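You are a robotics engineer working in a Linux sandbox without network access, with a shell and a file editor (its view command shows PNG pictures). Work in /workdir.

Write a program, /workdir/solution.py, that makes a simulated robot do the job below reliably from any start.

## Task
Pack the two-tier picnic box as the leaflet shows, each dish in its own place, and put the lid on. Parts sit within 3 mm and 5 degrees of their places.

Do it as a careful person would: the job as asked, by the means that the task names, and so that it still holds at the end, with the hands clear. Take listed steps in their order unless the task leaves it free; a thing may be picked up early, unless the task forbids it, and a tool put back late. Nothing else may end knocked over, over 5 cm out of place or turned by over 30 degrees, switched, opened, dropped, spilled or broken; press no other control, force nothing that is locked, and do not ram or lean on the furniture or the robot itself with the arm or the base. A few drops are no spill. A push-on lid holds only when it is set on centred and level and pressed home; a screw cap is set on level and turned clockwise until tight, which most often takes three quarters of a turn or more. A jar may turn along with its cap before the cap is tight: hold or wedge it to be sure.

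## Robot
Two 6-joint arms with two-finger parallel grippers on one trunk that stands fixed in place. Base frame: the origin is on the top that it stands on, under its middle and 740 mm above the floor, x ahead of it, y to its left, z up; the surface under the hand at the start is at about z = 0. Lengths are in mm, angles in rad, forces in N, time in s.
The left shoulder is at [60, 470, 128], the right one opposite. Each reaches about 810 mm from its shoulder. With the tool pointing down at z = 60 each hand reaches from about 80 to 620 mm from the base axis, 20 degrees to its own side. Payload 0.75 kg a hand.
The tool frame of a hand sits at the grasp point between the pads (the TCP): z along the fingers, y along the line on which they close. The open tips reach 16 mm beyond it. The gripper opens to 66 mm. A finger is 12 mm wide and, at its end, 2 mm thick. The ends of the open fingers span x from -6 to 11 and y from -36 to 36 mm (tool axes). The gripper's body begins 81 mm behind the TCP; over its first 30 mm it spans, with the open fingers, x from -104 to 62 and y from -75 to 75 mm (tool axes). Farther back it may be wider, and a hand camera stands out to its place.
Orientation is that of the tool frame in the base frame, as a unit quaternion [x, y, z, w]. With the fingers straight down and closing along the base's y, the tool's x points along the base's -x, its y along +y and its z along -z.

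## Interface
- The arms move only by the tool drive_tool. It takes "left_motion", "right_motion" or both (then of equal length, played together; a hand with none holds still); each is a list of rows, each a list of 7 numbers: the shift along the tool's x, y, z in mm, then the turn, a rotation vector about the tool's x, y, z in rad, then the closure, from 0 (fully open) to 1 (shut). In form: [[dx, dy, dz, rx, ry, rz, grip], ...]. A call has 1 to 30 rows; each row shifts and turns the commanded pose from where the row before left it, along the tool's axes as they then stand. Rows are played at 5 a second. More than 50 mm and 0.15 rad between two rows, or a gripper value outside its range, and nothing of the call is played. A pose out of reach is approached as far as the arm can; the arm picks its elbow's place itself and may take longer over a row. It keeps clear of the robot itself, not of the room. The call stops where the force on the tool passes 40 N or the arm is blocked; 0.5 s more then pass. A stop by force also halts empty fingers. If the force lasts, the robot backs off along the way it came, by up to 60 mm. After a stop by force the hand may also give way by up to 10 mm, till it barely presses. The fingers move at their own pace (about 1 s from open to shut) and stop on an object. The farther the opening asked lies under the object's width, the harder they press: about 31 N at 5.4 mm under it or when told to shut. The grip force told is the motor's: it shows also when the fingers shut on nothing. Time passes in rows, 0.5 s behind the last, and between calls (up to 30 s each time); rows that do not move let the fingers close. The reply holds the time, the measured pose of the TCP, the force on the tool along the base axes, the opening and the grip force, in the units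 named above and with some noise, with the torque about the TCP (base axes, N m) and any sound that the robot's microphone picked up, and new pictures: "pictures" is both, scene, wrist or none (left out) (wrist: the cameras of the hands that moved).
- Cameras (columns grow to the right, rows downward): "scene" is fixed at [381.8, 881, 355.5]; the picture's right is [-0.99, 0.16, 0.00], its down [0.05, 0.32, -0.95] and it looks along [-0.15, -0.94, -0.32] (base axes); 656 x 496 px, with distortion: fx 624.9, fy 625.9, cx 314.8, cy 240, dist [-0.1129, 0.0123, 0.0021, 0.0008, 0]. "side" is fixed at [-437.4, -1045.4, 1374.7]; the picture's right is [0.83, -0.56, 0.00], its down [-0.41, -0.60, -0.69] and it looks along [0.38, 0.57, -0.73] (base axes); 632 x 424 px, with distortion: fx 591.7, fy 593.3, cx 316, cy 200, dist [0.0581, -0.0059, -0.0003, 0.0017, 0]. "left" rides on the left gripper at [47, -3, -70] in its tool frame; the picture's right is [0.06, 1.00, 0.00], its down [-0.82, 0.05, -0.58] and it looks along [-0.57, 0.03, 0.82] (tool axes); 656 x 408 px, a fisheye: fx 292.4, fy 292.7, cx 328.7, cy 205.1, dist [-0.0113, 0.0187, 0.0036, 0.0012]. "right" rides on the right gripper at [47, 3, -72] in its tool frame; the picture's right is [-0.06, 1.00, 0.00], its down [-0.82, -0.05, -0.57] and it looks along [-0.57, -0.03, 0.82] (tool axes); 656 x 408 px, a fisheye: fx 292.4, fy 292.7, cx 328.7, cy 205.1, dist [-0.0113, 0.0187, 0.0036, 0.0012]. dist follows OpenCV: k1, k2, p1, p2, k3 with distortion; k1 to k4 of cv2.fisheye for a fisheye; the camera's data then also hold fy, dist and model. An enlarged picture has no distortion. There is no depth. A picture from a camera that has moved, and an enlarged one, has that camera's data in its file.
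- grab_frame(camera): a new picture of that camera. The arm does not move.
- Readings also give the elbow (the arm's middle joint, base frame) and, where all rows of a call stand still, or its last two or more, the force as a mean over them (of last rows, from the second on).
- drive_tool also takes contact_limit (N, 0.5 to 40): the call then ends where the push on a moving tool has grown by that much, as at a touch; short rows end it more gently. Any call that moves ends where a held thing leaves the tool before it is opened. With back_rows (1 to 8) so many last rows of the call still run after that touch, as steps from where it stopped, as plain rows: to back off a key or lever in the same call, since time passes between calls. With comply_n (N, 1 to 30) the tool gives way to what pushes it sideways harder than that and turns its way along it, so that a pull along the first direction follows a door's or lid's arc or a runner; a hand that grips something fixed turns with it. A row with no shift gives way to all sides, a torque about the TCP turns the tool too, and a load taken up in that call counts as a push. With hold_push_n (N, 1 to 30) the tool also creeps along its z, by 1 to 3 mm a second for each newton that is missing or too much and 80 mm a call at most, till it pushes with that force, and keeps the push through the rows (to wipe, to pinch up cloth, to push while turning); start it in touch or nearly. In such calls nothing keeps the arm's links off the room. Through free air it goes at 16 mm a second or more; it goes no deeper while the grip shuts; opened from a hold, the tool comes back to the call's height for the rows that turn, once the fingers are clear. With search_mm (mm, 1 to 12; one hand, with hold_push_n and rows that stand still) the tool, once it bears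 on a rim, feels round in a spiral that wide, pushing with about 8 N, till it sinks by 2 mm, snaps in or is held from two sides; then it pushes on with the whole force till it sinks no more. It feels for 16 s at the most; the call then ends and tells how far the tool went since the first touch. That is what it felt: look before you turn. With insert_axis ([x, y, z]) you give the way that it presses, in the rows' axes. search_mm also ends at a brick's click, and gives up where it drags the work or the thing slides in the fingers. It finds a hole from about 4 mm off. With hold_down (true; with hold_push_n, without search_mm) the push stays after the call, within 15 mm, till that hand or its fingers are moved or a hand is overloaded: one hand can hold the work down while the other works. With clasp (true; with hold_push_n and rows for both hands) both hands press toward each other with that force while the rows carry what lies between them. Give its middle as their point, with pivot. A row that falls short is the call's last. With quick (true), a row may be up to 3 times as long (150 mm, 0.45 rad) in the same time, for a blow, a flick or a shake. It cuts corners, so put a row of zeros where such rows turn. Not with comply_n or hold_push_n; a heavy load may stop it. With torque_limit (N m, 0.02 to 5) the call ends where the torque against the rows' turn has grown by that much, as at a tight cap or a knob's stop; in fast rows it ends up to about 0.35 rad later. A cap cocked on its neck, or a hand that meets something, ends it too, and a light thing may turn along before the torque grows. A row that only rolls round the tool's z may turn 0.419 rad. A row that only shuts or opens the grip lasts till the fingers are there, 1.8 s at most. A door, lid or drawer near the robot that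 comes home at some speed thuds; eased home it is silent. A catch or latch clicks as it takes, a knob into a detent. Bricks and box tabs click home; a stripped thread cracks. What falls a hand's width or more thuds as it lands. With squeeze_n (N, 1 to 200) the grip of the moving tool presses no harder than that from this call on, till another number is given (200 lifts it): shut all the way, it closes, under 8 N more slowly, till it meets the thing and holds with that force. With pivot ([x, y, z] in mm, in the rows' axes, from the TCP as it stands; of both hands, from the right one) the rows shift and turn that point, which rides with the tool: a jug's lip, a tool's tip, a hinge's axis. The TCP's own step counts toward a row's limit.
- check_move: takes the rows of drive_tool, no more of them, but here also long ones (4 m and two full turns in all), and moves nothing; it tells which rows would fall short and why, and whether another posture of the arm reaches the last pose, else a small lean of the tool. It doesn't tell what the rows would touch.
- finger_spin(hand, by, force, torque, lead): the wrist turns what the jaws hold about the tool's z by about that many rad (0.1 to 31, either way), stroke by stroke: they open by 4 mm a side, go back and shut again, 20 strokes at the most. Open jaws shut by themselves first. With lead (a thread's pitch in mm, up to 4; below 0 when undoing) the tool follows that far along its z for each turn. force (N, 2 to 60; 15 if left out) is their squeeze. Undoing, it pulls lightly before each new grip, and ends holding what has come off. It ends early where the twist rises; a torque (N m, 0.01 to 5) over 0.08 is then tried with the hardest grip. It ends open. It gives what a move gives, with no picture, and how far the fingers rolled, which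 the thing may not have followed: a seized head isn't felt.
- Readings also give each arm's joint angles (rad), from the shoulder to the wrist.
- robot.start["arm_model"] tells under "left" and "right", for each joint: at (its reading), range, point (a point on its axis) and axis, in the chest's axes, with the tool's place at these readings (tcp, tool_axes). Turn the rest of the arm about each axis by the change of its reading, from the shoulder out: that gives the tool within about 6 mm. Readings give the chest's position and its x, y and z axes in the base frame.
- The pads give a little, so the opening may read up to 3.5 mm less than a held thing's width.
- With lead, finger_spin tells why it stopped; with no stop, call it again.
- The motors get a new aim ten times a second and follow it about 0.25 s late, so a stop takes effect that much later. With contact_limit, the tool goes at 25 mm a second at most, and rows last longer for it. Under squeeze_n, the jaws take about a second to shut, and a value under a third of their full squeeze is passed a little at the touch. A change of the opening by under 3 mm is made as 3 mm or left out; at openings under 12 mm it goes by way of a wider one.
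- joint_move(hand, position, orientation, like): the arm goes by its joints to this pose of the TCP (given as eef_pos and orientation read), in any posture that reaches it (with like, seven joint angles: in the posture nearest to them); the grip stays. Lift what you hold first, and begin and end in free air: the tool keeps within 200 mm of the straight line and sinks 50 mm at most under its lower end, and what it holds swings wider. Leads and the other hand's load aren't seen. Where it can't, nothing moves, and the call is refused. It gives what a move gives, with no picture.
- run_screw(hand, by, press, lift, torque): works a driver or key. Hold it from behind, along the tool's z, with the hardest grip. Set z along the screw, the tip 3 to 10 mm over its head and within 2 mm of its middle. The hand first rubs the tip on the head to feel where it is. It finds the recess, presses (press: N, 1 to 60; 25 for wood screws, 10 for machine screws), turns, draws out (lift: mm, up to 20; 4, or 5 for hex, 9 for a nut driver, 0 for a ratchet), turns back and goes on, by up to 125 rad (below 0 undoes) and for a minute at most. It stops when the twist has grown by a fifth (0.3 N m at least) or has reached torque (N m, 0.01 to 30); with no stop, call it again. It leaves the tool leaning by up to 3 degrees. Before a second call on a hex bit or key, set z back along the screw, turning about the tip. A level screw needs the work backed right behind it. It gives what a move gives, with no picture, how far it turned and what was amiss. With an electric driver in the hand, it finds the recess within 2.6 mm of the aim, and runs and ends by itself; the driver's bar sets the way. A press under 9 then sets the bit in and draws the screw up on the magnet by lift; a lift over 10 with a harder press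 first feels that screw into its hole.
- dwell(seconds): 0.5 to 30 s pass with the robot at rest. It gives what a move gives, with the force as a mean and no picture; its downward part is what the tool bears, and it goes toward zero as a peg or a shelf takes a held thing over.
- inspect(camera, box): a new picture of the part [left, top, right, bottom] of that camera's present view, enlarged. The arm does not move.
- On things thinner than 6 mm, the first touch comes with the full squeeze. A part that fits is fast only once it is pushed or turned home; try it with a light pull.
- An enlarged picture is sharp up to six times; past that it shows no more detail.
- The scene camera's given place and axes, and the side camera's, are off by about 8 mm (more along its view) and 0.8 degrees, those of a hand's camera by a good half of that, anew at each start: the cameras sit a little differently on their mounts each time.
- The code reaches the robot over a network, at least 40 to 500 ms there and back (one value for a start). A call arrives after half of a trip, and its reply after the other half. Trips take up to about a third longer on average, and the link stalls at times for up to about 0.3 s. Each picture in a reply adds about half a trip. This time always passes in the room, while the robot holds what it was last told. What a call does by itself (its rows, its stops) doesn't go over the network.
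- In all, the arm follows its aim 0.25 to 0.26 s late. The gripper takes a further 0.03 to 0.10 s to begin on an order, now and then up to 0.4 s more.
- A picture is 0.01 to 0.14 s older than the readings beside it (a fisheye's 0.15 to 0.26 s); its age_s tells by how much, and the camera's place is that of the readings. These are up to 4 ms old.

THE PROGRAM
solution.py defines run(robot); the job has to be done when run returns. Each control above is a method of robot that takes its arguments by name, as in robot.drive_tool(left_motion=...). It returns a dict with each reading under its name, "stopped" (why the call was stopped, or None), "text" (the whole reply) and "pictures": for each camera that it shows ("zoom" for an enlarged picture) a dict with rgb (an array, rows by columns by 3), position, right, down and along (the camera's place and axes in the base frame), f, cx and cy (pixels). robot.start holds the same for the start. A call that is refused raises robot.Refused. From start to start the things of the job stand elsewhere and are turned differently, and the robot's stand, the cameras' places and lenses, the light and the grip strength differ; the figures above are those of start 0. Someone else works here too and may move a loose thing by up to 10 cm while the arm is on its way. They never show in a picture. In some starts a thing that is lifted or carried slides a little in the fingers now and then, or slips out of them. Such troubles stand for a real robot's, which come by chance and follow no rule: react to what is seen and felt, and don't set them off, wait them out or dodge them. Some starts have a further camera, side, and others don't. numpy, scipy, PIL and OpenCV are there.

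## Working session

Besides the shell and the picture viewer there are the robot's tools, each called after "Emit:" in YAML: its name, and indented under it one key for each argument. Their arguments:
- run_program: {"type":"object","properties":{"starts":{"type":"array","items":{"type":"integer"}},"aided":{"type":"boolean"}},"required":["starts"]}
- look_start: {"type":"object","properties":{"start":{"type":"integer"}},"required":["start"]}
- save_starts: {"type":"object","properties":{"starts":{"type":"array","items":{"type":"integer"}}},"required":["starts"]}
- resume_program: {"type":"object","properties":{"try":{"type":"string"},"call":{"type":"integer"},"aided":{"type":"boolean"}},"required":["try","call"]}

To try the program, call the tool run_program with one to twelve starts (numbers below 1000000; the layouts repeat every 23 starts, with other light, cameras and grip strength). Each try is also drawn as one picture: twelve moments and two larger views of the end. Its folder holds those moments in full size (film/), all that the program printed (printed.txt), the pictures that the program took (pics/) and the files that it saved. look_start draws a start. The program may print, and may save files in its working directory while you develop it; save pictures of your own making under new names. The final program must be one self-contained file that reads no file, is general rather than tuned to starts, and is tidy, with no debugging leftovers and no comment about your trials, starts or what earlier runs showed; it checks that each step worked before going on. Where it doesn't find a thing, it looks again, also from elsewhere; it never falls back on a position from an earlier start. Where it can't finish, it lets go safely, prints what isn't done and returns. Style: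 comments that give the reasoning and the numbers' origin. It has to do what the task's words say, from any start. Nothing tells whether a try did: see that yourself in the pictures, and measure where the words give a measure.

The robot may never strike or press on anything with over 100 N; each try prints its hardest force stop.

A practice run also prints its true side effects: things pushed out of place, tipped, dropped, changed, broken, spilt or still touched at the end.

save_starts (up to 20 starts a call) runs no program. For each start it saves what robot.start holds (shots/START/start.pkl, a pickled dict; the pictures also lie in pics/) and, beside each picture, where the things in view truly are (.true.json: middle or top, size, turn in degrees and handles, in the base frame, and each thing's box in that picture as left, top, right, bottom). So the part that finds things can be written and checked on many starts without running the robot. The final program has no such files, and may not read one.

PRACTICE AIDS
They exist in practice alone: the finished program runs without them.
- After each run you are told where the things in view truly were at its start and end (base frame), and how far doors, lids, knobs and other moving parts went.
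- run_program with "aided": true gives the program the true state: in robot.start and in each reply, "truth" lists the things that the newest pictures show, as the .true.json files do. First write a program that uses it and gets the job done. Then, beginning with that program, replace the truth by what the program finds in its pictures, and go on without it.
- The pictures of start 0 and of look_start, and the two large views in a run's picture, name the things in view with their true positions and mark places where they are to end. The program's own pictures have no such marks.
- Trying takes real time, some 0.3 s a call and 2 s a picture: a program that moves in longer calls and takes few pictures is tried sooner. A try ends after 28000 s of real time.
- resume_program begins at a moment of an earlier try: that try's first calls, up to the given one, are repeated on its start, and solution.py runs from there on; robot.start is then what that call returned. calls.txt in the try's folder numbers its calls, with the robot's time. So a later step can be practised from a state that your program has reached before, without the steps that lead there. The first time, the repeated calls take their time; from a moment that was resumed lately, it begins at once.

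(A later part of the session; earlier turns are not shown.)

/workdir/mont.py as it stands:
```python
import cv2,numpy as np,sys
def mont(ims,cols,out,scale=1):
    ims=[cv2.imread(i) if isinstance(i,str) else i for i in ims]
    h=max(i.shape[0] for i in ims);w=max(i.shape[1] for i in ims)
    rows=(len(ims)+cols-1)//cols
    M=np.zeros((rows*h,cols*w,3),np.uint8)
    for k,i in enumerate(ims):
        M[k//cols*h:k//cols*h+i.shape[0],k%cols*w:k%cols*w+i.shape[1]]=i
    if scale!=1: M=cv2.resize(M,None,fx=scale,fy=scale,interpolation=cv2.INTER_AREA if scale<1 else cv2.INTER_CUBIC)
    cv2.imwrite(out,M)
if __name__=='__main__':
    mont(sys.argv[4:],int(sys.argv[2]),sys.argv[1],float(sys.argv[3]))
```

```bash
cd /workdir; cat runs/006*/printed.txt | cut -c1-600
```

```text
/workdir/runs/006_start2 ['.link', 'solution.py', 'printed.txt', 'pics']
start 0.0 [281.4 -71.1 262. ] [-0.57  0.23  0.  ] [-0.2, 0.2, 0.7] 65.9 None
zero 0.8 [281.9 -70.7 261.9] [-0.46  0.11  0.  ] [1.8, 3.8, 3.5] 65.9 None
zero 1.5 [281.9 -70.7 261.9] [-0.46  0.11  0.  ] [1.4, 3.3, 0.9] 65.9 None
zero 2.3 [281.9 -70.7 261.9] [-0.46  0.11  0.  ] [1.4, 3.5, 2.8] 65.9 None
y-50 3.2 [ 283.2 -116.3  255.4] [-1.38  0.57  0.  ] [3.3, 3.5, 2.5] 65.9 None
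dwell 4.9 [ 283. -117.  255.] [-1.49  0.69  0.  ] [3.9, 6.4, 1.8] 65.9 None
y+50 5.8 [281.  -73.9 265.7] [-0.11 -0.11  0.11] [-3.3, -4.9, -2.7] 65.9 None
zero 6.6 [281.3 -73.5 265.9] [-0.11 -0.11  0.11] [-2.9, -5.7, -4.2] 65.9 None
y-50 7.6 [ 282.6 -116.5  255.8] [-1.38  0.57  0.  ] [3.0, 6.0, 3.5] 65.9 None
dwell 9.1 [ 282.3 -117.3  255.1] [-1.49  0.69  0.  ] [3.1, 5.3, 2.9] 65.9 None
y+50 10.1 [281.3 -74.5 265.8] [-0.11 -0.11  0.11] [-2.6, -5.0, -3.2] 65.9 None
zero 10.9 [281.8 -73.8 265.7] [-0.11 -0.11  0.11] [-3.3, -5.7, -3.7] 65.9 None
y-50 11.8 [ 282.  -116.4  256.5] [-1.38  0.57  0.  ] [2.4, 5.1, 3.0] 65.9 None
dwell 13.4 [ 281.8 -117.3  256.1] [-1.38  0.69  0.  ] [2.8, 5.4, 2.1] 65.9 None
y+50 14.3 [281.2 -73.3 264.8] [-0.11 -0.11  0.11] [-2.8, -5.7, -3.8] 65.9 None
zero 15.1 [281.6 -72.3 265.3] [-0.11 -0.11  0.11] [-2.8, -6.4, -5.0] 65.9 None
down50 16.1 [283.5 -68.2 205.5] [-1.6   0.69  0.11] [3.8, 5.9, 2.2] 65.9 None
zero 16.8 [283.4 -68.3 204.3] [-1.6   0.69  0.11] [4.1, 5.8, 2.8] 65.9 None
up50 17.8 [282.1 -71.3 266.7] [-0.11 -0.11  0.  ] [-3.4, -5.8, -2.9] 65.9 None
zero 18.5 [282.2 -71.2 267.7] [-0.11 -0.11  0.  ] [-2.4, -6.3, -4.9] 65.9 None
down50 19.5 [283.2 -68.9 203.7] [-1.83  0.8   0.11] [2.8, 6.3, 2.5] 65.9 None
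zero 20.3 [283.2 -69.2 203.3] [-1.72  0.69  0.11] [3.3, 6.1, 1.6] 65.9 None
up50 21.2 [281.5 -73.  258.9] [-0.46  0.11  0.  ] [-2.0, -4.1, -3.3] 65.9 None
zero 22.0 [281.5 -73.2 260.1] [-0.46  0.11  0.  ] [-2.4, -4.2, -3.3] 65.9 None
x-1 22.8 [281.5 -73.2 263.3] [-0.34  0.    0.  ] [-3.1, -4.9, -3.7] 65.9 None
x-1 23.5 [280.8 -72.6 263.5] [-0.34  0.    0.11] [-0.4, -2.1, 0.2] 65.9 None
x-1 24.3 [280.  -72.3 263.4] [-0.34  0.    0.11] [-1.0, -1.8, -0.4] 65.9 None
x-1 25.0 [278.7 -71.7 263.4] [-0.34  0.    0.11] [-0.8, 0.4, 0.3] 65.9 None
x-1 25.8 [278.2 -71.5 263.2] [-0.46  0.    0.11] [0.9, 2.9, 2.4] 65.9 None
x-1 26.6 [276.5 -70.9 263.1] [-0.46  0.    0.11] [-0.7, -1.4, -1.3] 65.9 None
x-1 27.3 [276.3 -70.7 263.1] [-0.46  0.    0.11] [2.3, 2.0, 2.4] 65.9 None
x-1 28.1 [275.1 -70.1 262.9] [-0.46  0.    0.11] [2.3, 2.5, 2.0] 65.9 None
x1 28.9 [275.2 -70.4 262.3] [-0.46  0.11  0.11] [1.7, 3.6, 2.4] 65.9 None
x1 29.6 [275.1 -70.5 262.2] [-0.57  0.11  0.11] [-0.4, -0.3, -0.2] 65.9 None
x1 30.4 [275.1 -70.5 262.2] [-0.57  0.11  0.11] [0.2, 0.1, -1.1] 65.9 None
x1 31.1 [275.7 -70.8 262.8] [-0.46  0.11  0.  ] [-2.5, -3.8, -3.3] 65.9 None
x1 32.1 [276.5 -71.2 262.7] [-0.46  0.11  0.  ] [-2.9, -2.5, -2.2] 65.9 None
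x1 32.9 [278.1 -71.7 264.4] [-0.34  0.    0.  ] [-3.2, -4.9, -5.0] 65.9 None
x1 33.7 [278.6 -71.8 265.2] [-0.23 -0.11  0.  ] [-3.1, -5.5, -4.6] 65.9 None
x1 34.4 [278.8 -71.9 265.6] [-0.23 -0.11  0.  ] [-2.3, -5.2, -5.2] 65.9 None
z-1 35.2 [279.2 -71.8 265.6] [-0.11 -0.11  0.  ] [-0.4, 0.3, 1.7] 65.9 None
z-1 36.0 [279.3 -71.7 265.6] [-0.11 -0.11  0.  ] [-0.8, -1.2, 0.1] 65.9 None
z-1 36.7 [279.4 -71.4 265. ] [ 0.   -0.23  0.  ] [0.9, 0.7, 3.2] 65.9 None
z-1 37.5 [279.9 -71.4 264.8] [ 0.   -0.23  0.  ] [-0.3, 1.1, 2.1] 65.9 None
z-1 38.3 [280.3 -71.1 263.7] [ 0.   -0.23  0.  ] [-0.1, 1.2, 2.3] 65.9 None
z-1 39.1 [280.4 -70.9 260.6] [-0.23 -0.11  0.  ] [1.3, 2.1, 2.4] 65.9 None
z-1 39.9 [280.6 -70.6 260.5] [-0.11 -0.23  0.  ] [0.2, 2.0, 2.3] 65.9 None
z-1 40.6 [280.3 -70.7 258. ] [-0.23 -0.11  0.  ] [1.2, 2.3, 2.1] 65.9 None
z1 41.4 [280.3 -70.7 258. ] [-0.23 -0.11  0.  ] [-1.2, -2.6, -1.5] 65.9 None
z1 42.1 [280.1 -71.  258. ] [-0.34  0.    0.  ] [-2.4, -4.2, -2.3] 65.9 None
z1 42.9 [280.1 -71.3 258.9] [-0.34  0.    0.  ] [-2.8, -6.0, -4.0] 65.9 None
z1 43.7 [279.9 -71.8 260.1] [-0.34  0.    0.  ] [-2.6, -5.0, -3.1] 65.9 None
z1 44.5 [279.8 -71.8 260.2] [-0.34  0.    0.  ] [-0.7, -1.7, -1.0] 65.9 None
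z1 45.2 [279.7 -72.  260.5] [-0.34  0.    0.  ] [-2.3, -3.7, -3.9] 65.9 None
z1 46.2 [279.6 -72.2 263.1] [-0.34  0.    0.  ] [-2.0, -5.2, -4.2] 65.9 None
z1 46.9 [279.6 -72.3 263.8] [-0.34  0.    0.  ] [-3.5, -5.4, -4.4] 65.9 None
rz-1 47.7 [279.8 -72.2 265.6] [-0.11  0.   -0.11] [-3.5, -5.5, -3.5] 65.9 None
rz-1 48.5 [279.9 -72.3 266. ] [-0.23  0.11 -0.8 ] [-3.1, -4.8, -4.2] 65.9 None
rz-1 49.2 [280.2 -72.2 266. ] [-0.23  0.11 -1.49] [-1.0, -0.1, 0.7] 65.9 None
rz-1 50.0 [281.  -71.9 266. ] [-0.11 -0.11 -1.83] [1.0, 1.4, 2.9] 65.9 None
rz-1 50.8 [280.8 -72.1 266. ] [-0.23 -0.11 -2.64] [-1.7, -2.8, -1.3] 65.9 None
rz-1 51.5 [280.6 -72.1 264.4] [-0.23  0.   -3.32] [0.6, 2.4, 2.4] 65.9 None
rz1 52.3 [280.3 -71.9 264.4] [-0.23  0.11 -2.86] [-1.1, -0.9, 0.5] 65.9 None
rz1 53.0 [280.8 -72.1 264.4] [-0.34  0.   -2.75] [0.5, 1.2, 2.2] 65.9 None
rz1 53.8 [280.5 -72.  264.4] [-0.23  0.11 -1.72] [-0.9, -1.1, 0.4] 65.9 None
rz1 54.6 [281.  -72.3 264.4] [-0.34 -0.11 -1.49] [-1.5, -3.5, -1.1] 65.9 None
rz1 55.4 [280.8 -72.1 264.4] [-0.23  0.   -0.57] [-2.4, -4.1, -3.5] 65.9 None
rz1 56.1 [280.7 -71.8 265.5] [-0.23  0.11 -0.23] [-2.6, -5.6, -4.1] 65.9 None
{'stopped': None, 'text': 'every row is in reach', 'every row is in reach': '', 'pictures': {}}
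```

```bash
cd /workdir; mkdir -p dev; cat > dev/base.py <<'E'
import numpy as np, pickle, os, sys
from scipy.spatial.transform import Rotation as Rot
LOG=[]
def pose(r,h):
    return np.array(r[h+'_eef_pos'],float),Rot.from_quat(r[h+'_orientation'])
DOWN=Rot.from_quat([0,1,0,0])
def down(yaw,pitch=0,roll=0):
    return Rot.from_euler('z',yaw,degrees=True)*DOWN*Rot.from_euler('yx',[pitch,roll],degrees=True)
class B:
    def __init__(s,robot):
        s.robot=robot;s.r=robot.start
        s.cmd={h:pose(s.r,h) for h in('left','right')}
        s.grip={h:0. for h in s.cmd}
        s.log=[('start',{},s.r,dict(s.cmd))]
    def call(s,name,tag=None,**k):
        r=getattr(s.robot,name)(**k)
        if 'time' in r: s.r=r
        s.log.append((tag or name,k,r,dict(s.cmd)))
        return r
    def save(s):
        pickle.dump(s.log,open('log.pkl','wb'))
    def go(s,h,p,R=None,grip=None,step=30,turn=.12,still=0,tag=None,**k):
        p0,R0=s.cmd[h];p=np.array(p,float)
        if R is None:R=R0
        if grip is not None:s.grip[h]=grip
        rv=(R0.inv()*R).as_rotvec()
        n=int(max(1,np.ceil(np.linalg.norm(p-p0)/step),np.ceil(np.linalg.norm(rv)/turn)))
        rows=[];Ri=R0
        for i in range(n):
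            rows.append([*Ri.inv().apply((p-p0)/n),*(rv/n),s.grip[h]]);Ri=Ri*Rot.from_rotvec(rv/n)
        rows+=[[0]*6+[s.grip[h]]]*still
        rows=[[float(x) for x in r] for r in rows]
        s.cmd[h]=(p,R)
        while len(rows)>30:
            s.call('drive_tool',**{h+'_motion':rows[:30]});rows=rows[30:]
        return s.call('drive_tool',tag=tag,**{h+'_motion':rows},**k)
    def jm(s,h,p,R,tag=None):
        s.cmd[h]=(np.array(p,float),R)
        return s.call('joint_move',tag=tag,hand=h,position=[float(x) for x in p],orientation=[float(x) for x in R.as_quat()])
    def show(s,tag,h):
        r=s.r;p,R=pose(r,h)
        e=(R*s.cmd[h][1].inv()).as_rotvec(degrees=True)
        print(tag,r['time'],p,'err',(p-s.cmd[h][0]).round(1),e.round(2),r[h+'_wrist_force'],r[h+'_gripper_width'],r['stopped'])
E
cat > dev/e1.py <<'E'
def run(robot):
    b=B(robot);h='right'
    b.go('left',[250,400,300],down(0))
    b.go(h,[330,-100,300],down(0),still=2)
    b.call('grab_frame',camera=h)
    b.call('inspect',camera=h,box=[260,200,460,408])
    b.go(h,[330,-100,330],down(0,-25),still=2)
    b.call('grab_frame',camera=h)
    b.call('inspect',camera=h,box=[240,50,440,250])
    b.save()
E
cat dev/base.py dev/e1.py > solution.py
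```

```text
(no output)
```

Emit:
run_program:
  starts: [0,1,3]

```text
start 0: the program ran to its end; ended at 7 s after 7 calls; force stops 0; side effects: none; picture: runs/007_start0/film.png
truly, at the start (base frame, mm): red tier middle [366.0, -277.0, 29.0], turned -76.0 degrees; black lid middle [63.0, 236.0, 21.0], turned -79.0 degrees; long gold divider middle [145.0, -9.0, 25.0], turned -109.0 degrees; short gold divider middle [183.0, -22.0, 25.0], turned -109.0 degrees; green divider middle [107.0, 4.0, 25.0], turned -109.0 degrees; black bean cup middle [200.0, -158.0, 17.0], turned 83.0 degrees; green bean cup middle [166.0, -318.0, 17.0], turned 89.0 degrees; potato salad cup middle [132.0, -236.0, 17.0], turned 77.0 degrees; carrot salad cup middle [220.0, -440.0, 17.0], turned 90.0 degrees; rice barrel middle [317.0, 223.0, 19.0], turned -90.0 degrees; rice barrel middle [321.0, 298.0, 19.0], turned -97.0 degrees; rice barrel middle [326.0, 373.0, 19.0], turned -92.0 degrees; sushi roll middle [394.0, 197.0, 18.0], turned 86.0 degrees; sushi roll middle [398.0, 261.0, 18.0], turned 156.0 degrees; sushi roll middle [402.0, 325.0, 18.0], turned -134.0 degrees; sushi roll middle [406.0, 389.0, 18.0], turned -64.0 degrees
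truly, at the end (base frame, mm): red tier middle [366.0, -277.0, 29.0], turned -76.0 degrees; black lid middle [63.0, 236.0, 21.0], turned -79.0 degrees; long gold divider middle [145.0, -9.0, 25.0], turned -109.0 degrees; short gold divider middle [183.0, -22.0, 25.0], turned -109.0 degrees; green divider middle [107.0, 4.0, 25.0], turned -109.0 degrees; black bean cup middle [200.0, -158.0, 17.0], turned 83.0 degrees; green bean cup middle [166.0, -318.0, 17.0], turned 89.0 degrees; potato salad cup middle [132.0, -236.0, 17.0], turned 77.0 degrees; carrot salad cup middle [220.0, -440.0, 17.0], turned 90.0 degrees; rice barrel middle [317.0, 223.0, 19.0], turned -90.0 degrees; rice barrel middle [321.0, 298.0, 19.0], turned -97.0 degrees; rice barrel middle [326.0, 373.0, 19.0], turned -92.0 degrees; sushi roll middle [394.0, 197.0, 18.0], turned 86.0 degrees; sushi roll middle [398.0, 261.0, 18.0], turned 156.0 degrees; sushi roll middle [402.0, 325.0, 18.0], turned -134.0 degrees; sushi roll middle [406.0, 389.0, 18.0], turned -64.0 degrees

start 1: the program ran to its end; ended at 8 s after 7 calls; force stops 0; side effects: none; picture: runs/007_start1/film.png
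truly, at the start (base frame, mm): red tier middle [371.0, -274.0, 29.0], turned -79.0 degrees; black lid middle [67.0, 245.0, 21.0], turned -91.0 degrees; long gold divider middle [162.0, 37.0, 25.0], turned -77.0 degrees; short gold divider middle [201.0, 46.0, 25.0], turned -77.0 degrees; green divider middle [123.0, 28.0, 25.0], turned -77.0 degrees; black bean cup middle [206.0, -164.0, 17.0], turned 85.0 degrees; green bean cup middle [125.0, -272.0, 17.0], turned 71.0 degrees; potato salad cup middle [93.0, -124.0, 17.0], turned 115.0 degrees; carrot salad cup middle [210.0, -316.0, 17.0], turned 114.0 degrees; rice barrel middle [300.0, 196.0, 19.0], turned -94.0 degrees; rice barrel middle [311.0, 270.0, 19.0], turned -101.0 degrees; rice barrel middle [322.0, 344.0, 19.0], turned -96.0 degrees; sushi roll middle [376.0, 164.0, 18.0], turned 82.0 degrees; sushi roll middle [385.0, 227.0, 18.0], turned 152.0 degrees; sushi roll middle [394.0, 291.0, 18.0], turned -138.0 degrees; sushi roll middle [403.0, 354.0, 18.0], turned -68.0 degrees
truly, at the end (base frame, mm): red tier middle [371.0, -274.0, 29.0], turned -79.0 degrees; black lid middle [67.0, 245.0, 21.0], turned -91.0 degrees; long gold divider middle [162.0, 37.0, 25.0], turned -77.0 degrees; short gold divider middle [201.0, 46.0, 25.0], turned -77.0 degrees; green divider middle [123.0, 28.0, 25.0], turned -77.0 degrees; black bean cup middle [206.0, -164.0, 17.0], turned 85.0 degrees; green bean cup middle [125.0, -272.0, 17.0], turned 71.0 degrees; potato salad cup middle [93.0, -124.0, 17.0], turned 115.0 degrees; carrot salad cup middle [210.0, -316.0, 17.0], turned 114.0 degrees; rice barrel middle [300.0, 196.0, 19.0], turned -94.0 degrees; rice barrel middle [311.0, 270.0, 19.0], turned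 -101.0 degrees; rice barrel middle [322.0, 344.0, 19.0], turned -96.0 degrees; sushi roll middle [376.0, 164.0, 18.0], turned 82.0 degrees; sushi roll middle [385.0, 227.0, 18.0], turned 152.0 degrees; sushi roll middle [394.0, 291.0, 18.0], turned -138.0 degrees; sushi roll middle [403.0, 354.0, 18.0], turned -68.0 degrees

start 3: the program ran to its end; ended at 7 s after 7 calls; force stops 0; side effects: none; picture: runs/007_start3/film.png
truly, at the start (base frame, mm): red tier middle [381.0, -231.0, 29.0], turned -101.0 degrees; black lid middle [113.0, 244.0, 21.0], turned -90.0 degrees; long gold divider middle [165.0, -8.0, 25.0], turned -94.0 degrees; short gold divider middle [205.0, -11.0, 25.0], turned -94.0 degrees; green divider middle [125.0, -5.0, 25.0], turned -94.0 degrees; black bean cup middle [225.0, -170.0, 17.0], turned 91.0 degrees; green bean cup middle [209.0, -318.0, 17.0], turned 86.0 degrees; potato salad cup middle [102.0, -194.0, 17.0], turned 116.0 degrees; carrot salad cup middle [307.0, -461.0, 17.0], turned 86.0 degrees; rice barrel middle [332.0, 196.0, 19.0], turned -82.0 degrees; rice barrel middle [328.0, 270.0, 19.0], turned -89.0 degrees; rice barrel middle [323.0, 345.0, 19.0], turned -84.0 degrees; sushi roll middle [413.0, 180.0, 18.0], turned 94.0 degrees; sushi roll middle [409.0, 244.0, 18.0], turned 164.0 degrees; sushi roll middle [404.0, 307.0, 18.0], turned -126.0 degrees; sushi roll middle [400.0, 371.0, 18.0], turned -56.0 degrees
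truly, at the end (base frame, mm): red tier middle [381.0, -231.0, 29.0], turned -101.0 degrees; black lid middle [113.0, 244.0, 21.0], turned -90.0 degrees; long gold divider middle [165.0, -8.0, 25.0], turned -94.0 degrees; short gold divider middle [205.0, -11.0, 25.0], turned -94.0 degrees; green divider middle [125.0, -5.0, 25.0], turned -94.0 degrees; black bean cup middle [225.0, -170.0, 17.0], turned 91.0 degrees; green bean cup middle [209.0, -318.0, 17.0], turned 86.0 degrees; potato salad cup middle [102.0, -194.0, 17.0], turned 116.0 degrees; carrot salad cup middle [307.0, -461.0, 17.0], turned 86.0 degrees; rice barrel middle [332.0, 196.0, 19.0], turned -82.0 degrees; rice barrel middle [328.0, 270.0, 19.0], turned -89.0 degrees; rice barrel middle [323.0, 345.0, 19.0], turned -84.0 degrees; sushi roll middle [413.0, 180.0, 18.0], turned 94.0 degrees; sushi roll middle [409.0, 244.0, 18.0], turned 164.0 degrees; sushi roll middle [404.0, 307.0, 18.0], turned -126.0 degrees; sushi roll middle [400.0, 371.0, 18.0], turned -56.0 degrees
```

```bash
cd /workdir; python3 mont.py v/a.png 4 0.75 runs/007_start{0,1,3}/pics/00[1-4]*.png
```

```text
(no output)
```

View /workdir/v/a.png

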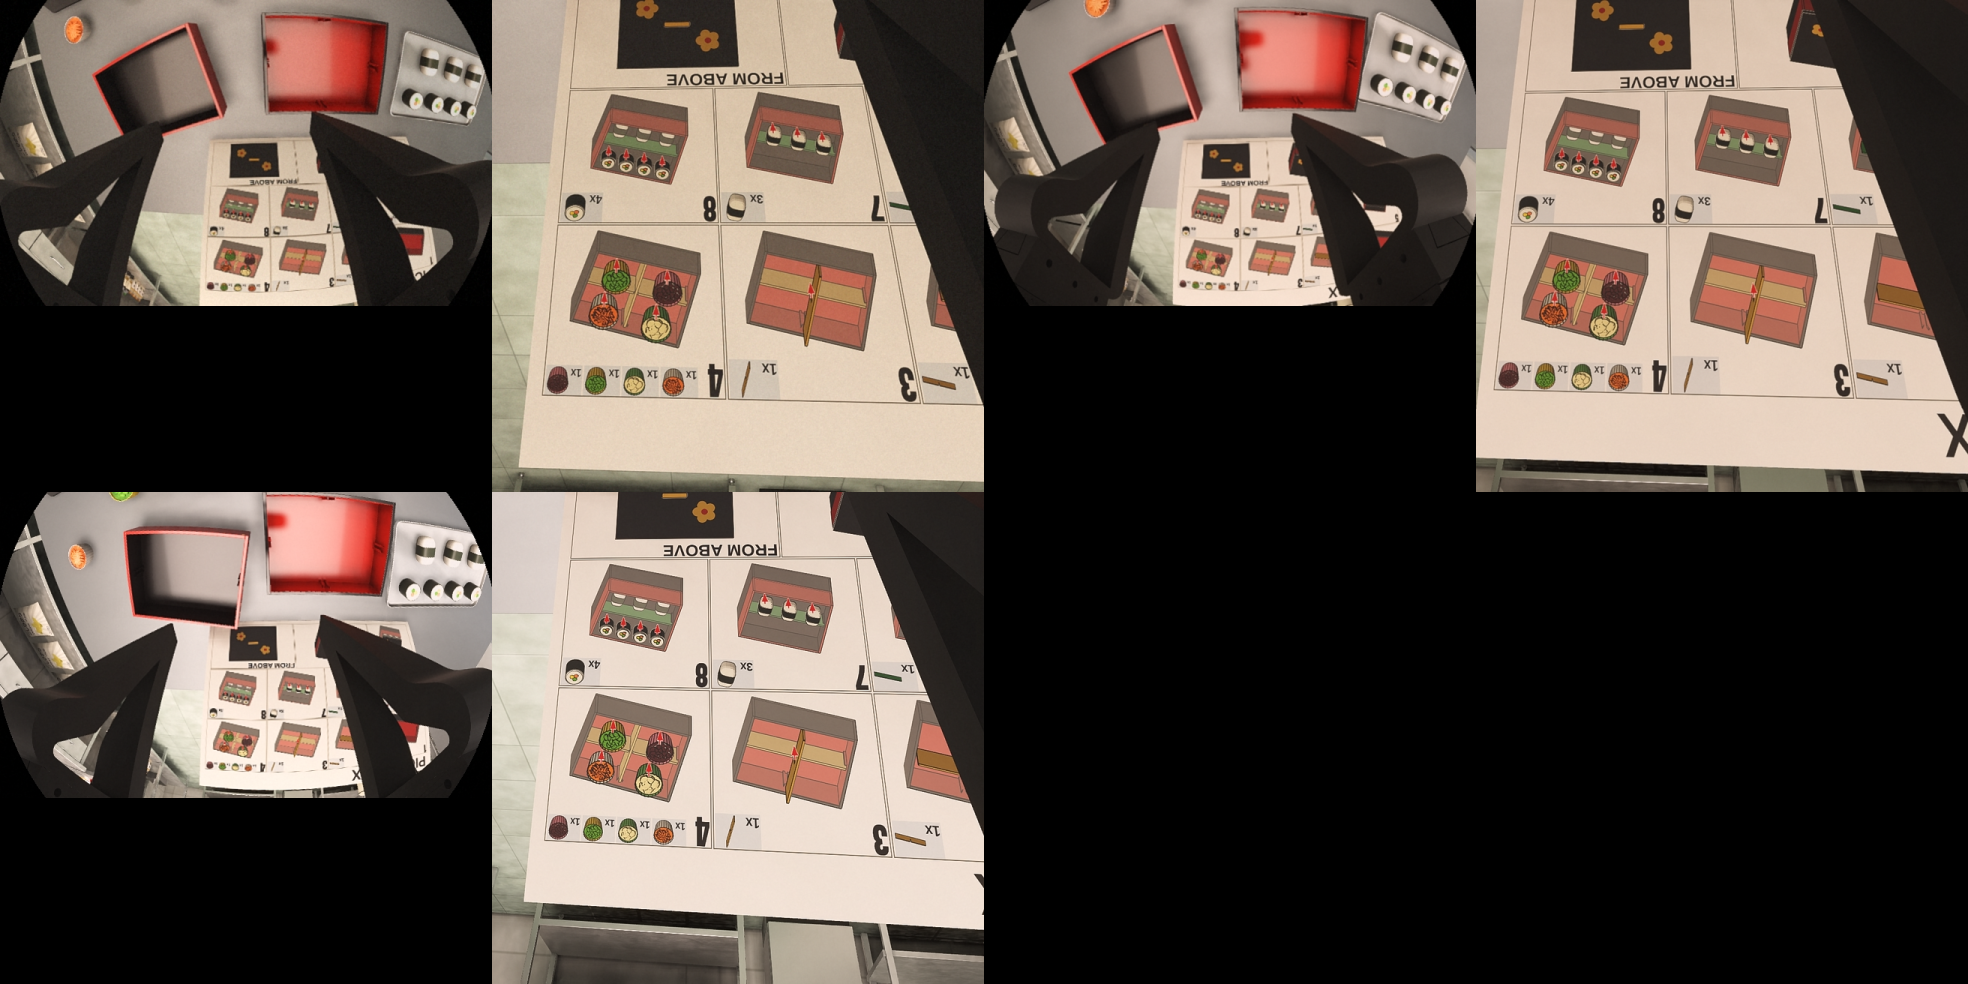

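```bash
cd /workdir; ls runs/007_start0/pics runs/007_start0; cat runs/007_start0/calls.txt; cat > dev/cam.py <<'E'
import numpy as np, cv2
class Cam:
    def __init__(s,p):
        s.rgb=p.get('rgb');s.pos=np.array(p['position'],float)
        M=np.array([p['right'],p['down'],p['along']],float).T
        u,_,vt=np.linalg.svd(M);s.R=u@vt
        s.f=p['f'];s.fy=p.get('fy',p['f']);s.cx=p['cx'];s.cy=p['cy'];s.model=p.get('model');s.dist=np.array(p.get('dist',[0]*5),float)
    def pix(s,c):
        c=np.atleast_2d(c)
        if s.model=='fisheye':
            r=np.hypot(c[:,0],c[:,1])+1e-12;t=np.arctan2(r,c[:,2]);k=s.dist;t2=t*t
            g=t*(1+t2*(k[0]+t2*(k[1]+t2*(k[2]+t2*k[3]))))/r
            x,y=c[:,0]*g,c[:,1]*g
        else:
            x,y=c[:,0]/c[:,2],c[:,1]/c[:,2]
            if s.model=='radial':
                k1,k2,p1,p2,k3=s.dist;r2=x*x+y*y;g=1+r2*(k1+r2*(k2+r2*k3))
                x,y=x*g+2*p1*x*y+p2*(r2+2*x*x),y*g+p1*(r2+2*y*y)+2*p2*x*y
        return np.stack([s.cx+s.f*x,s.cy+s.fy*y],1)
    def proj(s,P): return s.pix((np.atleast_2d(P)-s.pos)@s.R)
    def rays(s,uv):
        uv=np.atleast_2d(np.array(uv,float));x=(uv[:,0]-s.cx)/s.f;y=(uv[:,1]-s.cy)/s.fy
        if s.model=='fisheye':
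            d=np.hypot(x,y)+1e-12;t=d.copy();k=s.dist
            for i in range(8):
                t2=t*t;t=d/(1+t2*(k[0]+t2*(k[1]+t2*(k[2]+t2*k[3]))))
            return np.stack([x/d*np.sin(t),y/d*np.sin(t),np.cos(t)],1)
        if s.model=='radial':
            q=cv2.undistortPoints(np.stack([x,y],1)[:,None],np.eye(3),s.dist)[:,0];x,y=q.T
        v=np.stack([x,y,np.ones_like(x)],1);return v/np.linalg.norm(v,axis=1)[:,None]
    def hit(s,uv,z):
        d=s.rays(uv)@s.R.T
        return s.pos+d*((z-s.pos[2])/d[:,2])[:,None]
E
python3 - <<'E'
import sys;sys.path.insert(0,'dev')
from cam import *
import pickle
from mont import mont
ims=[]
for s in range(23):
    st=pickle.load(open(f'shots/{s}/start.pkl','rb'))
    row=[]
    for c in ['side','right']:
        cam=Cam(st['pictures'][c])
        a,b=np.meshgrid(np.linspace(-50,-260,160),np.linspace(340,110,160))
        P=np.stack([500+b*.62,a+100,b*.79],-1).reshape(-1,3)
        uv=cam.proj(P).reshape(160,160,2).astype(np.float32)
        row.append(cv2.remap(cam.rgb,uv[...,0],uv[...,1],cv2.INTER_CUBIC)[...,::-1])
    ims.append(np.hstack(row))
mont(ims,6,'v/a.png')
E
```

```text
runs/007_start0:
calls.txt
film
film.png
log.pkl
pics
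printed.txt
solution.py

runs/007_start0/pics:
000_left.json
000_left.png
000_right.json
000_right.png
000_scene.json
000_scene.png
000_side.json
000_side.png
003_right.json
003_right.png
004_zoom.json
004_zoom.png
007_right.json
007_right.png
008_zoom.json
008_zoom.png
1 2.4 s drive_tool
2 4.0 s drive_tool
3 4.2 s grab_frame
4 4.3 s inspect
5 6.2 s drive_tool
6 6.3 s grab_frame
7 6.5 s inspect
```

View /workdir/v/a.png

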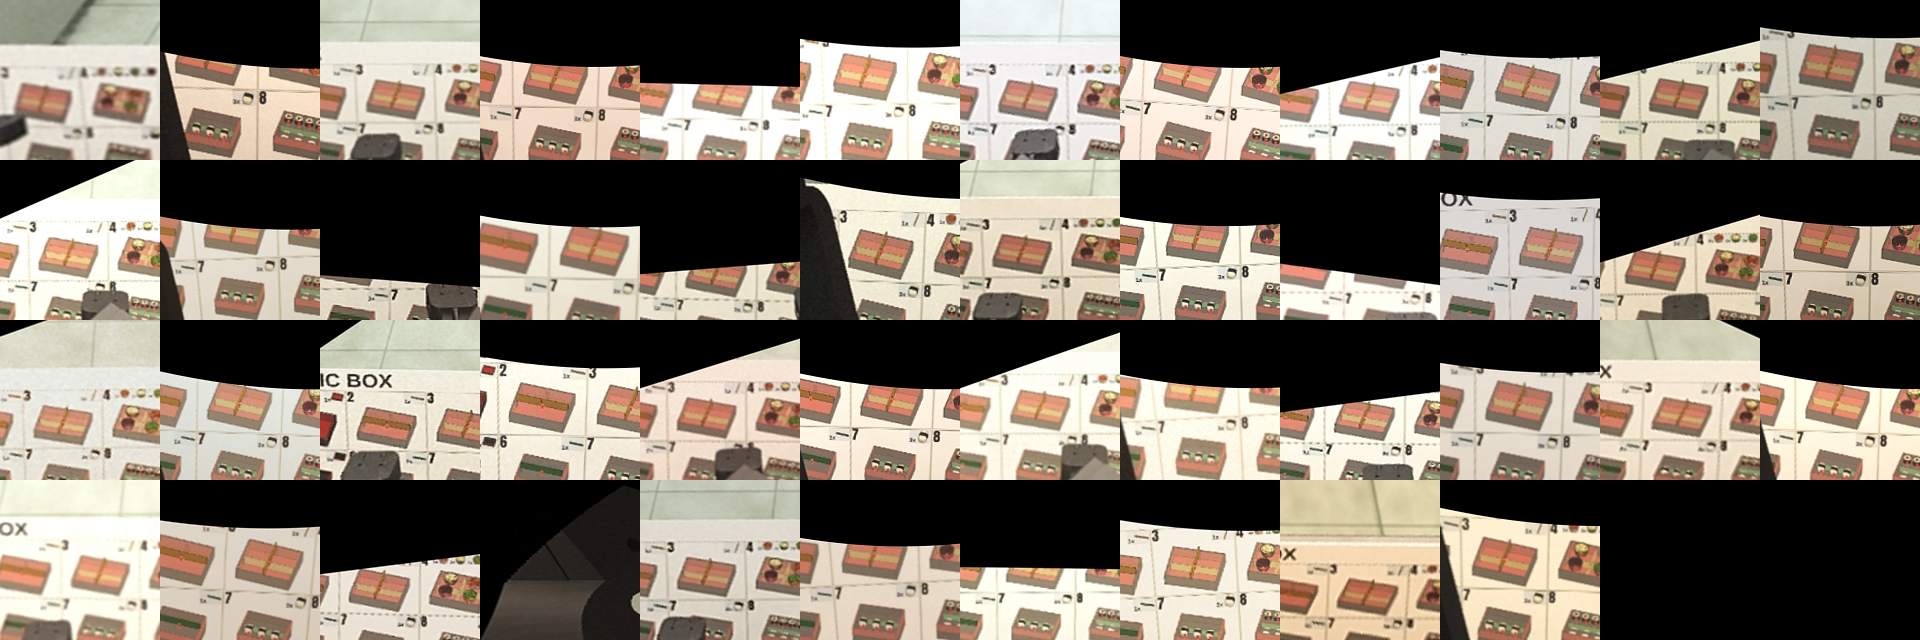

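```bash
cd /workdir; cat > dev/e2.py <<'E'
def zoomat(b,h,P,half):
    p,R=pose(b.r,h)
    cam=Cam(b.last[h])
    u,v=cam.proj(P)[0]
    box=[int(max(0,u-half)),int(max(0,v-half)),int(min(655,u+half)),int(min(407,v+half))]
    return b.call('inspect',camera=h,box=box)
def snap(b,h,tag=None):
    r=b.call('grab_frame',camera=h,tag=tag);b.last[h]=r['pictures'][h]
def run(robot):
    b=B(robot);h='right';b.last={}
    b.go('left',[250,400,300],down(0))
    b.go(h,[400,-130,260],down(0,-22),still=3)
    snap(b,h)
    b.call('inspect',camera=h,box=[250,60,410,220])
    b.call('inspect',camera=h,box=[250,160,410,320])
    b.go(h,[400,-30,260],down(0,-22),still=3)
    snap(b,h)
    b.call('inspect',camera=h,box=[250,60,410,220])
    b.call('inspect',camera=h,box=[250,160,410,320])
    for p,yaw,pitch in [((280,0,200),0,0),((280,0,140),0,0),((250,0,120),0,0),((330,-60,160),90,0),((340,-30,110),90,0),((340,0,80),90,0),((340,60,160),-90,0),((340,30,110),-90,0),((300,0,200),0,20),((300,0,160),0,30)]:
        b.go(h,p,down(yaw,pitch),still=3);b.show('',h)
        snap(b,h,'tier')
    b.go(h,[300,0,200],down(0),still=1)
    for g in [0,.25,.5,.75,.9,1]:
        b.go(h,[300,0,200],grip=g,still=6);b.show('g',h)
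        snap(b,h,'fing')
    b.call('inspect',camera=h,box=[270,110,390,230])
    b.go(h,[300,0,200],grip=0,still=6)
    for p,yaw,pitch in [((140,0,200),0,0),((160,-40,150),90,0),((165,-8,80),86,0),((130,-200,200),0,0),((225,-170,80),0,0),((310,-231,160),0,0)]:
        b.go(h,np.array(p)+[0,0,0],down(yaw,pitch),still=3);b.show('',h)
        snap(b,h,'other')
    b.go(h,[200,-300,300],down(0))
    h='left'
    for p,yaw,pitch in [((280,280,200),0,0),((330,270,90),0,0),((404,307,90),0,0),((200,300,200),-90,0),((113,300,160),-90,0),((113,244,90),-90,0)]:
        b.go(h,p,down(yaw,pitch),still=3);b.show('',h)
        snap(b,h,'other')
    b.save()
E
cat dev/base.py dev/cam.py dev/e2.py > solution.py
```

```text
(no output)
```

Emit:
run_program:
  starts: [3]
  aided: true

```text
start 3: the program ran to its end; ended at 91 s after 69 calls; force stops 1, the hardest at 56 N; side effects: none; picture: runs/008_start3/film.png
truly, at the start (base frame, mm): red tier middle [381.0, -231.0, 29.0], turned -101.0 degrees; black lid middle [113.0, 244.0, 21.0], turned -90.0 degrees; long gold divider middle [165.0, -8.0, 25.0], turned -94.0 degrees; short gold divider middle [205.0, -11.0, 25.0], turned -94.0 degrees; green divider middle [125.0, -5.0, 25.0], turned -94.0 degrees; black bean cup middle [225.0, -170.0, 17.0], turned 91.0 degrees; green bean cup middle [209.0, -318.0, 17.0], turned 86.0 degrees; potato salad cup middle [102.0, -194.0, 17.0], turned 116.0 degrees; carrot salad cup middle [307.0, -461.0, 17.0], turned 86.0 degrees; rice barrel middle [332.0, 196.0, 19.0], turned -82.0 degrees; rice barrel middle [328.0, 270.0, 19.0], turned -89.0 degrees; rice barrel middle [323.0, 345.0, 19.0], turned -84.0 degrees; sushi roll middle [413.0, 180.0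, 18.0], turned 94.0 degrees; sushi roll middle [409.0, 244.0, 18.0], turned 164.0 degrees; sushi roll middle [404.0, 307.0, 18.0], turned -126.0 degrees; sushi roll middle [400.0, 371.0, 18.0], turned -56.0 degrees
truly, at the end (base frame, mm): red tier middle [404.0, -229.0, 29.0], turned -103.0 degrees; black lid middle [113.0, 244.0, 21.0], turned -90.0 degrees; long gold divider middle [109.0, -93.0, 25.0], turned -109.0 degrees; short gold divider middle [132.0, -161.0, 25.0], turned -109.0 degrees; green divider middle [71.0, -88.0, 25.0], turned -108.0 degrees; black bean cup middle [225.0, -170.0, 17.0], turned 91.0 degrees; green bean cup middle [209.0, -318.0, 17.0], turned 86.0 degrees; potato salad cup middle [89.0, -205.0, 17.0], turned 102.0 degrees; carrot salad cup middle [307.0, -461.0, 17.0], turned 86.0 degrees; rice barrel middle [332.0, 196.0, 19.0], turned -82.0 degrees; rice barrel middle [328.0, 270.0, 19.0], turned -89.0 degrees; rice barrel middle [323.0, 345.0, 19.0], turned -84.0 degrees; sushi roll middle [413.0, 180.0, 18.0], turned 94.0 degrees; sushi roll middle [409.0, 244.0, 18.0], turned 164.0 degrees; sushi roll middle [404.0, 307.0, 18.0], turned -126.0 degrees; sushi roll middle [400.0, 371.0, 18.0], turned -56.0 degrees
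.8] [-0.08  0.08 -0.16] [-4.4, -6.4, -1.4] 66.1 None
 23.6 [340.5  -1.6  84.3] err [ 0.5 -1.6  4.3] [ 0.08 -0.24 -0.16] [-4.7, -6.6, -1.1] 66.1 None
 27.8 [337.9  31.1 128.1] err [ -2.1 -28.9 -31.9] [-0.09 -0.45 85.99] [-0.7, -0.4, 1.3] 66.1 None
 29.9 [368.8  29.   79.2] err [ 28.8  -1.  -30.8] [-0.18 -0.53 85.53] [-0.8, -1.1, 1.5] 66.1 None
 31.1 [369.4  26.1  78.6] err [  69.4   26.1 -121.4] [ -0.56 -19.66  -1.19] [-2.7, -3.5, 0.1] 66.1 None
 32.3 [370.4  24.7  75.5] err [ 70.4  24.7 -84.5] [ -0.52 -28.85  -1.06] [0.8, 2.6, 0.7] 66.1 None
g 36.7 [351.5  24.8  89.5] err [  51.5   24.8 -110.5] [ -2.43 -27.65  -0.58] [3.0, 9.1, 1.1] 66.1 None
g 39.4 [351.1  24.6  89.9] err [  51.1   24.6 -110.1] [ -2.43 -27.9   -0.69] [3.9, 8.2, -0.3] 50.0 None
g 42.0 [351.5  24.6  89.1] err [  51.5   24.6 -110.9] [ -2.43 -28.12  -0.46] [2.3, 9.1, 0.3] 32.9 None
g 44.6 [351.4  24.   89.1] err [  51.4   24.  -110.9] [ -2.66 -28.01  -0.58] [1.3, 3.7, -1.5] 17.1 None
g 47.3 [350.9  23.2  89.3] err [  50.9   23.2 -110.7] [ -2.43 -28.01  -0.69] [-0.3, -0.8, -2.7] 5.9 None
g 49.7 [350.8  23.   89.4] err [  50.8   23.  -110.6] [ -2.66 -28.12  -0.69] [-0.6, -0.2, -2.0] 0.0 None
 55.8 [217.5  25.8  39.8] err [  77.5   25.8 -160.2] [ -0.35 -29.66  -1.16] [2.6, 1.3, 4.2] 66.1 None
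 60.2 [255.    9.3  44. ] err [  95.    49.3 -106. ] [  7.48 -30.81  -7.8 ] [-2.6, 16.2, 34.6] 61.9 None
 61.7 [269.2  21.   45.9] err [104.2  29.  -34.1] [  5.28 -32.59   2.  ] [6.3, 5.0, 10.0] 63.7 stopped in row 3 (right hand): the force on the tool passed its limit at 56 N (the readings are from after the stop); the commanded pose is now the measured one
 66.0 [ 171.6 -185.1  107.8] err [ 41.6  14.9 -92.2] [  5.46 -31.69  -0.46] [0.3, 5.1, -0.8] 66.1 None
 68.8 [ 310.4 -150.    70.4] err [85.4 20.  -9.6] [  6.85 -31.93  -0.35] [-7.1, -4.4, 11.3] 66.1 None
 71.4 [ 342.1 -223.   155. ] err [32.1  8.  -5. ] [  5.1  -30.03  -0.46] [0.9, 1.2, -2.7] 66.1 None
 76.4 [283.9 278.9 200.3] err [ 3.9 -1.1  0.3] [-0.69 -0.34  0.34] [0.1, -0.4, 1.7] 66.1 None
 79.0 [333.8 266.4  92. ] err [ 3.8 -3.6  2. ] [-0.57 -0.34  0.34] [-0.1, 0.2, 2.0] 66.1 None
 81.3 [405.4 306.   88.4] err [ 1.4 -1.  -1.6] [-0.46  0.11  0.23] [-4.9, 1.7, -0.2] 66.1 None
 85.7 [206.2 296.7 196.3] err [ 6.2 -3.3 -3.7] [0.41 0.57 0.65] [1.4, -1.9, -0.2] 66.1 None
 88.1 [116.3 298.3 159.3] err [ 3.3 -1.7 -0.7] [0.57 0.24 0.32] [1.9, -3.6, 1.2] 66.1 None
 90.4 [119.3 241.3  91.8] err [ 6.3 -2.7  1.8] [-0.32 -0.16  0.32] [0.2, -0.1, 1.5] 66.1 None
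```

```bash
cd /workdir; ls runs/008_start3/pics/*.png | xargs -n1 basename | tr '\n' ' '; python3 - <<'E'
import pickle
L=pickle.load(open('runs/008_start3/log.pkl','rb'))
for i,l in enumerate(L):
    if 19<i<26 and l[0]=='drive_tool': print(i,l[2]['stopped'],l[2]['text'][:1500] if i==22 else '',l[2]['right_joint angles'])
E
python3 mont.py v/a.png 2 1.3 $(ls runs/008_start3/pics/*zoom.png | head -4)
```

```text
000_left.png 000_right.png 000_scene.png 000_side.png 003_right.png 004_zoom.png 005_zoom.png 008_right.png 009_zoom.png 010_zoom.png 013_right.png 015_right.png 017_right.png 020_right.png 022_right.png 024_right.png 027_right.png 029_right.png 031_right.png 033_right.png 037_right.png 039_right.png 042_right.png 044_right.png 047_right.png 049_right.png 050_zoom.png 054_right.png 057_right.png 059_right.png 062_right.png 064_right.png 067_right.png 070_left.png 073_left.png 075_left.png 078_left.png 080_left.png 082_left.png 20 None  [1.031, 0.742, 0.0, 0.913, -0.002, 1.485, -0.536]
22 None time: 27.8
left_eef_pos: [253.4, 398.5, 297.8]
left_orientation: [-0.002, 1.0, -0.003, -0.002]
left_wrist_force: [3.1, -1.1, 1.9]
left_moment: [-0.02, -0.12, 0.04]
left_gripper_width: 66.1
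left_gripper_force: 0.1
left_joint angles: [0.347, -0.475, 0.0, 1.791, 0.007, 1.826, 0.351]
left_elbow: [-18.9, 499.0, 421.9]
right_eef_pos: [337.9, 31.1, 128.1]
right_orientation: [0.035, 0.999, 0.002, 0.003]
right_wrist_force: [-0.7, -0.4, 1.3]
right_moment: [-0.09, 0.05, -0.01]
right_gripper_width: 66.1
right_gripper_force: 0.2
right_joint angles: [1.065, 1.03, 0.0, 0.213, -0.002, 1.892, 1.134]
right_elbow: [199.0, -217.8, 231.0]
right hand out of reach, approached as far as the arm can: row 15 (row 15: the arm is stretched; short by 4.0 mm and 0.105 rad)
right joints allow a turn about the tool's z of: [1.92, -4.189]
chest position: [0.1, -0.0, 128.0]
chest axes: [[1.0, 0.0, 0.0], [0.0, 1.0, 0.0], [0.0, 0.0, 1.0]] [1.065, 1.03, 0.0, 0.213, -0.002, 1.892, 1.134]
24 None  [1.018, 1.07, 0.0, 0.302, -0.003, 1.765, 1.093]
```

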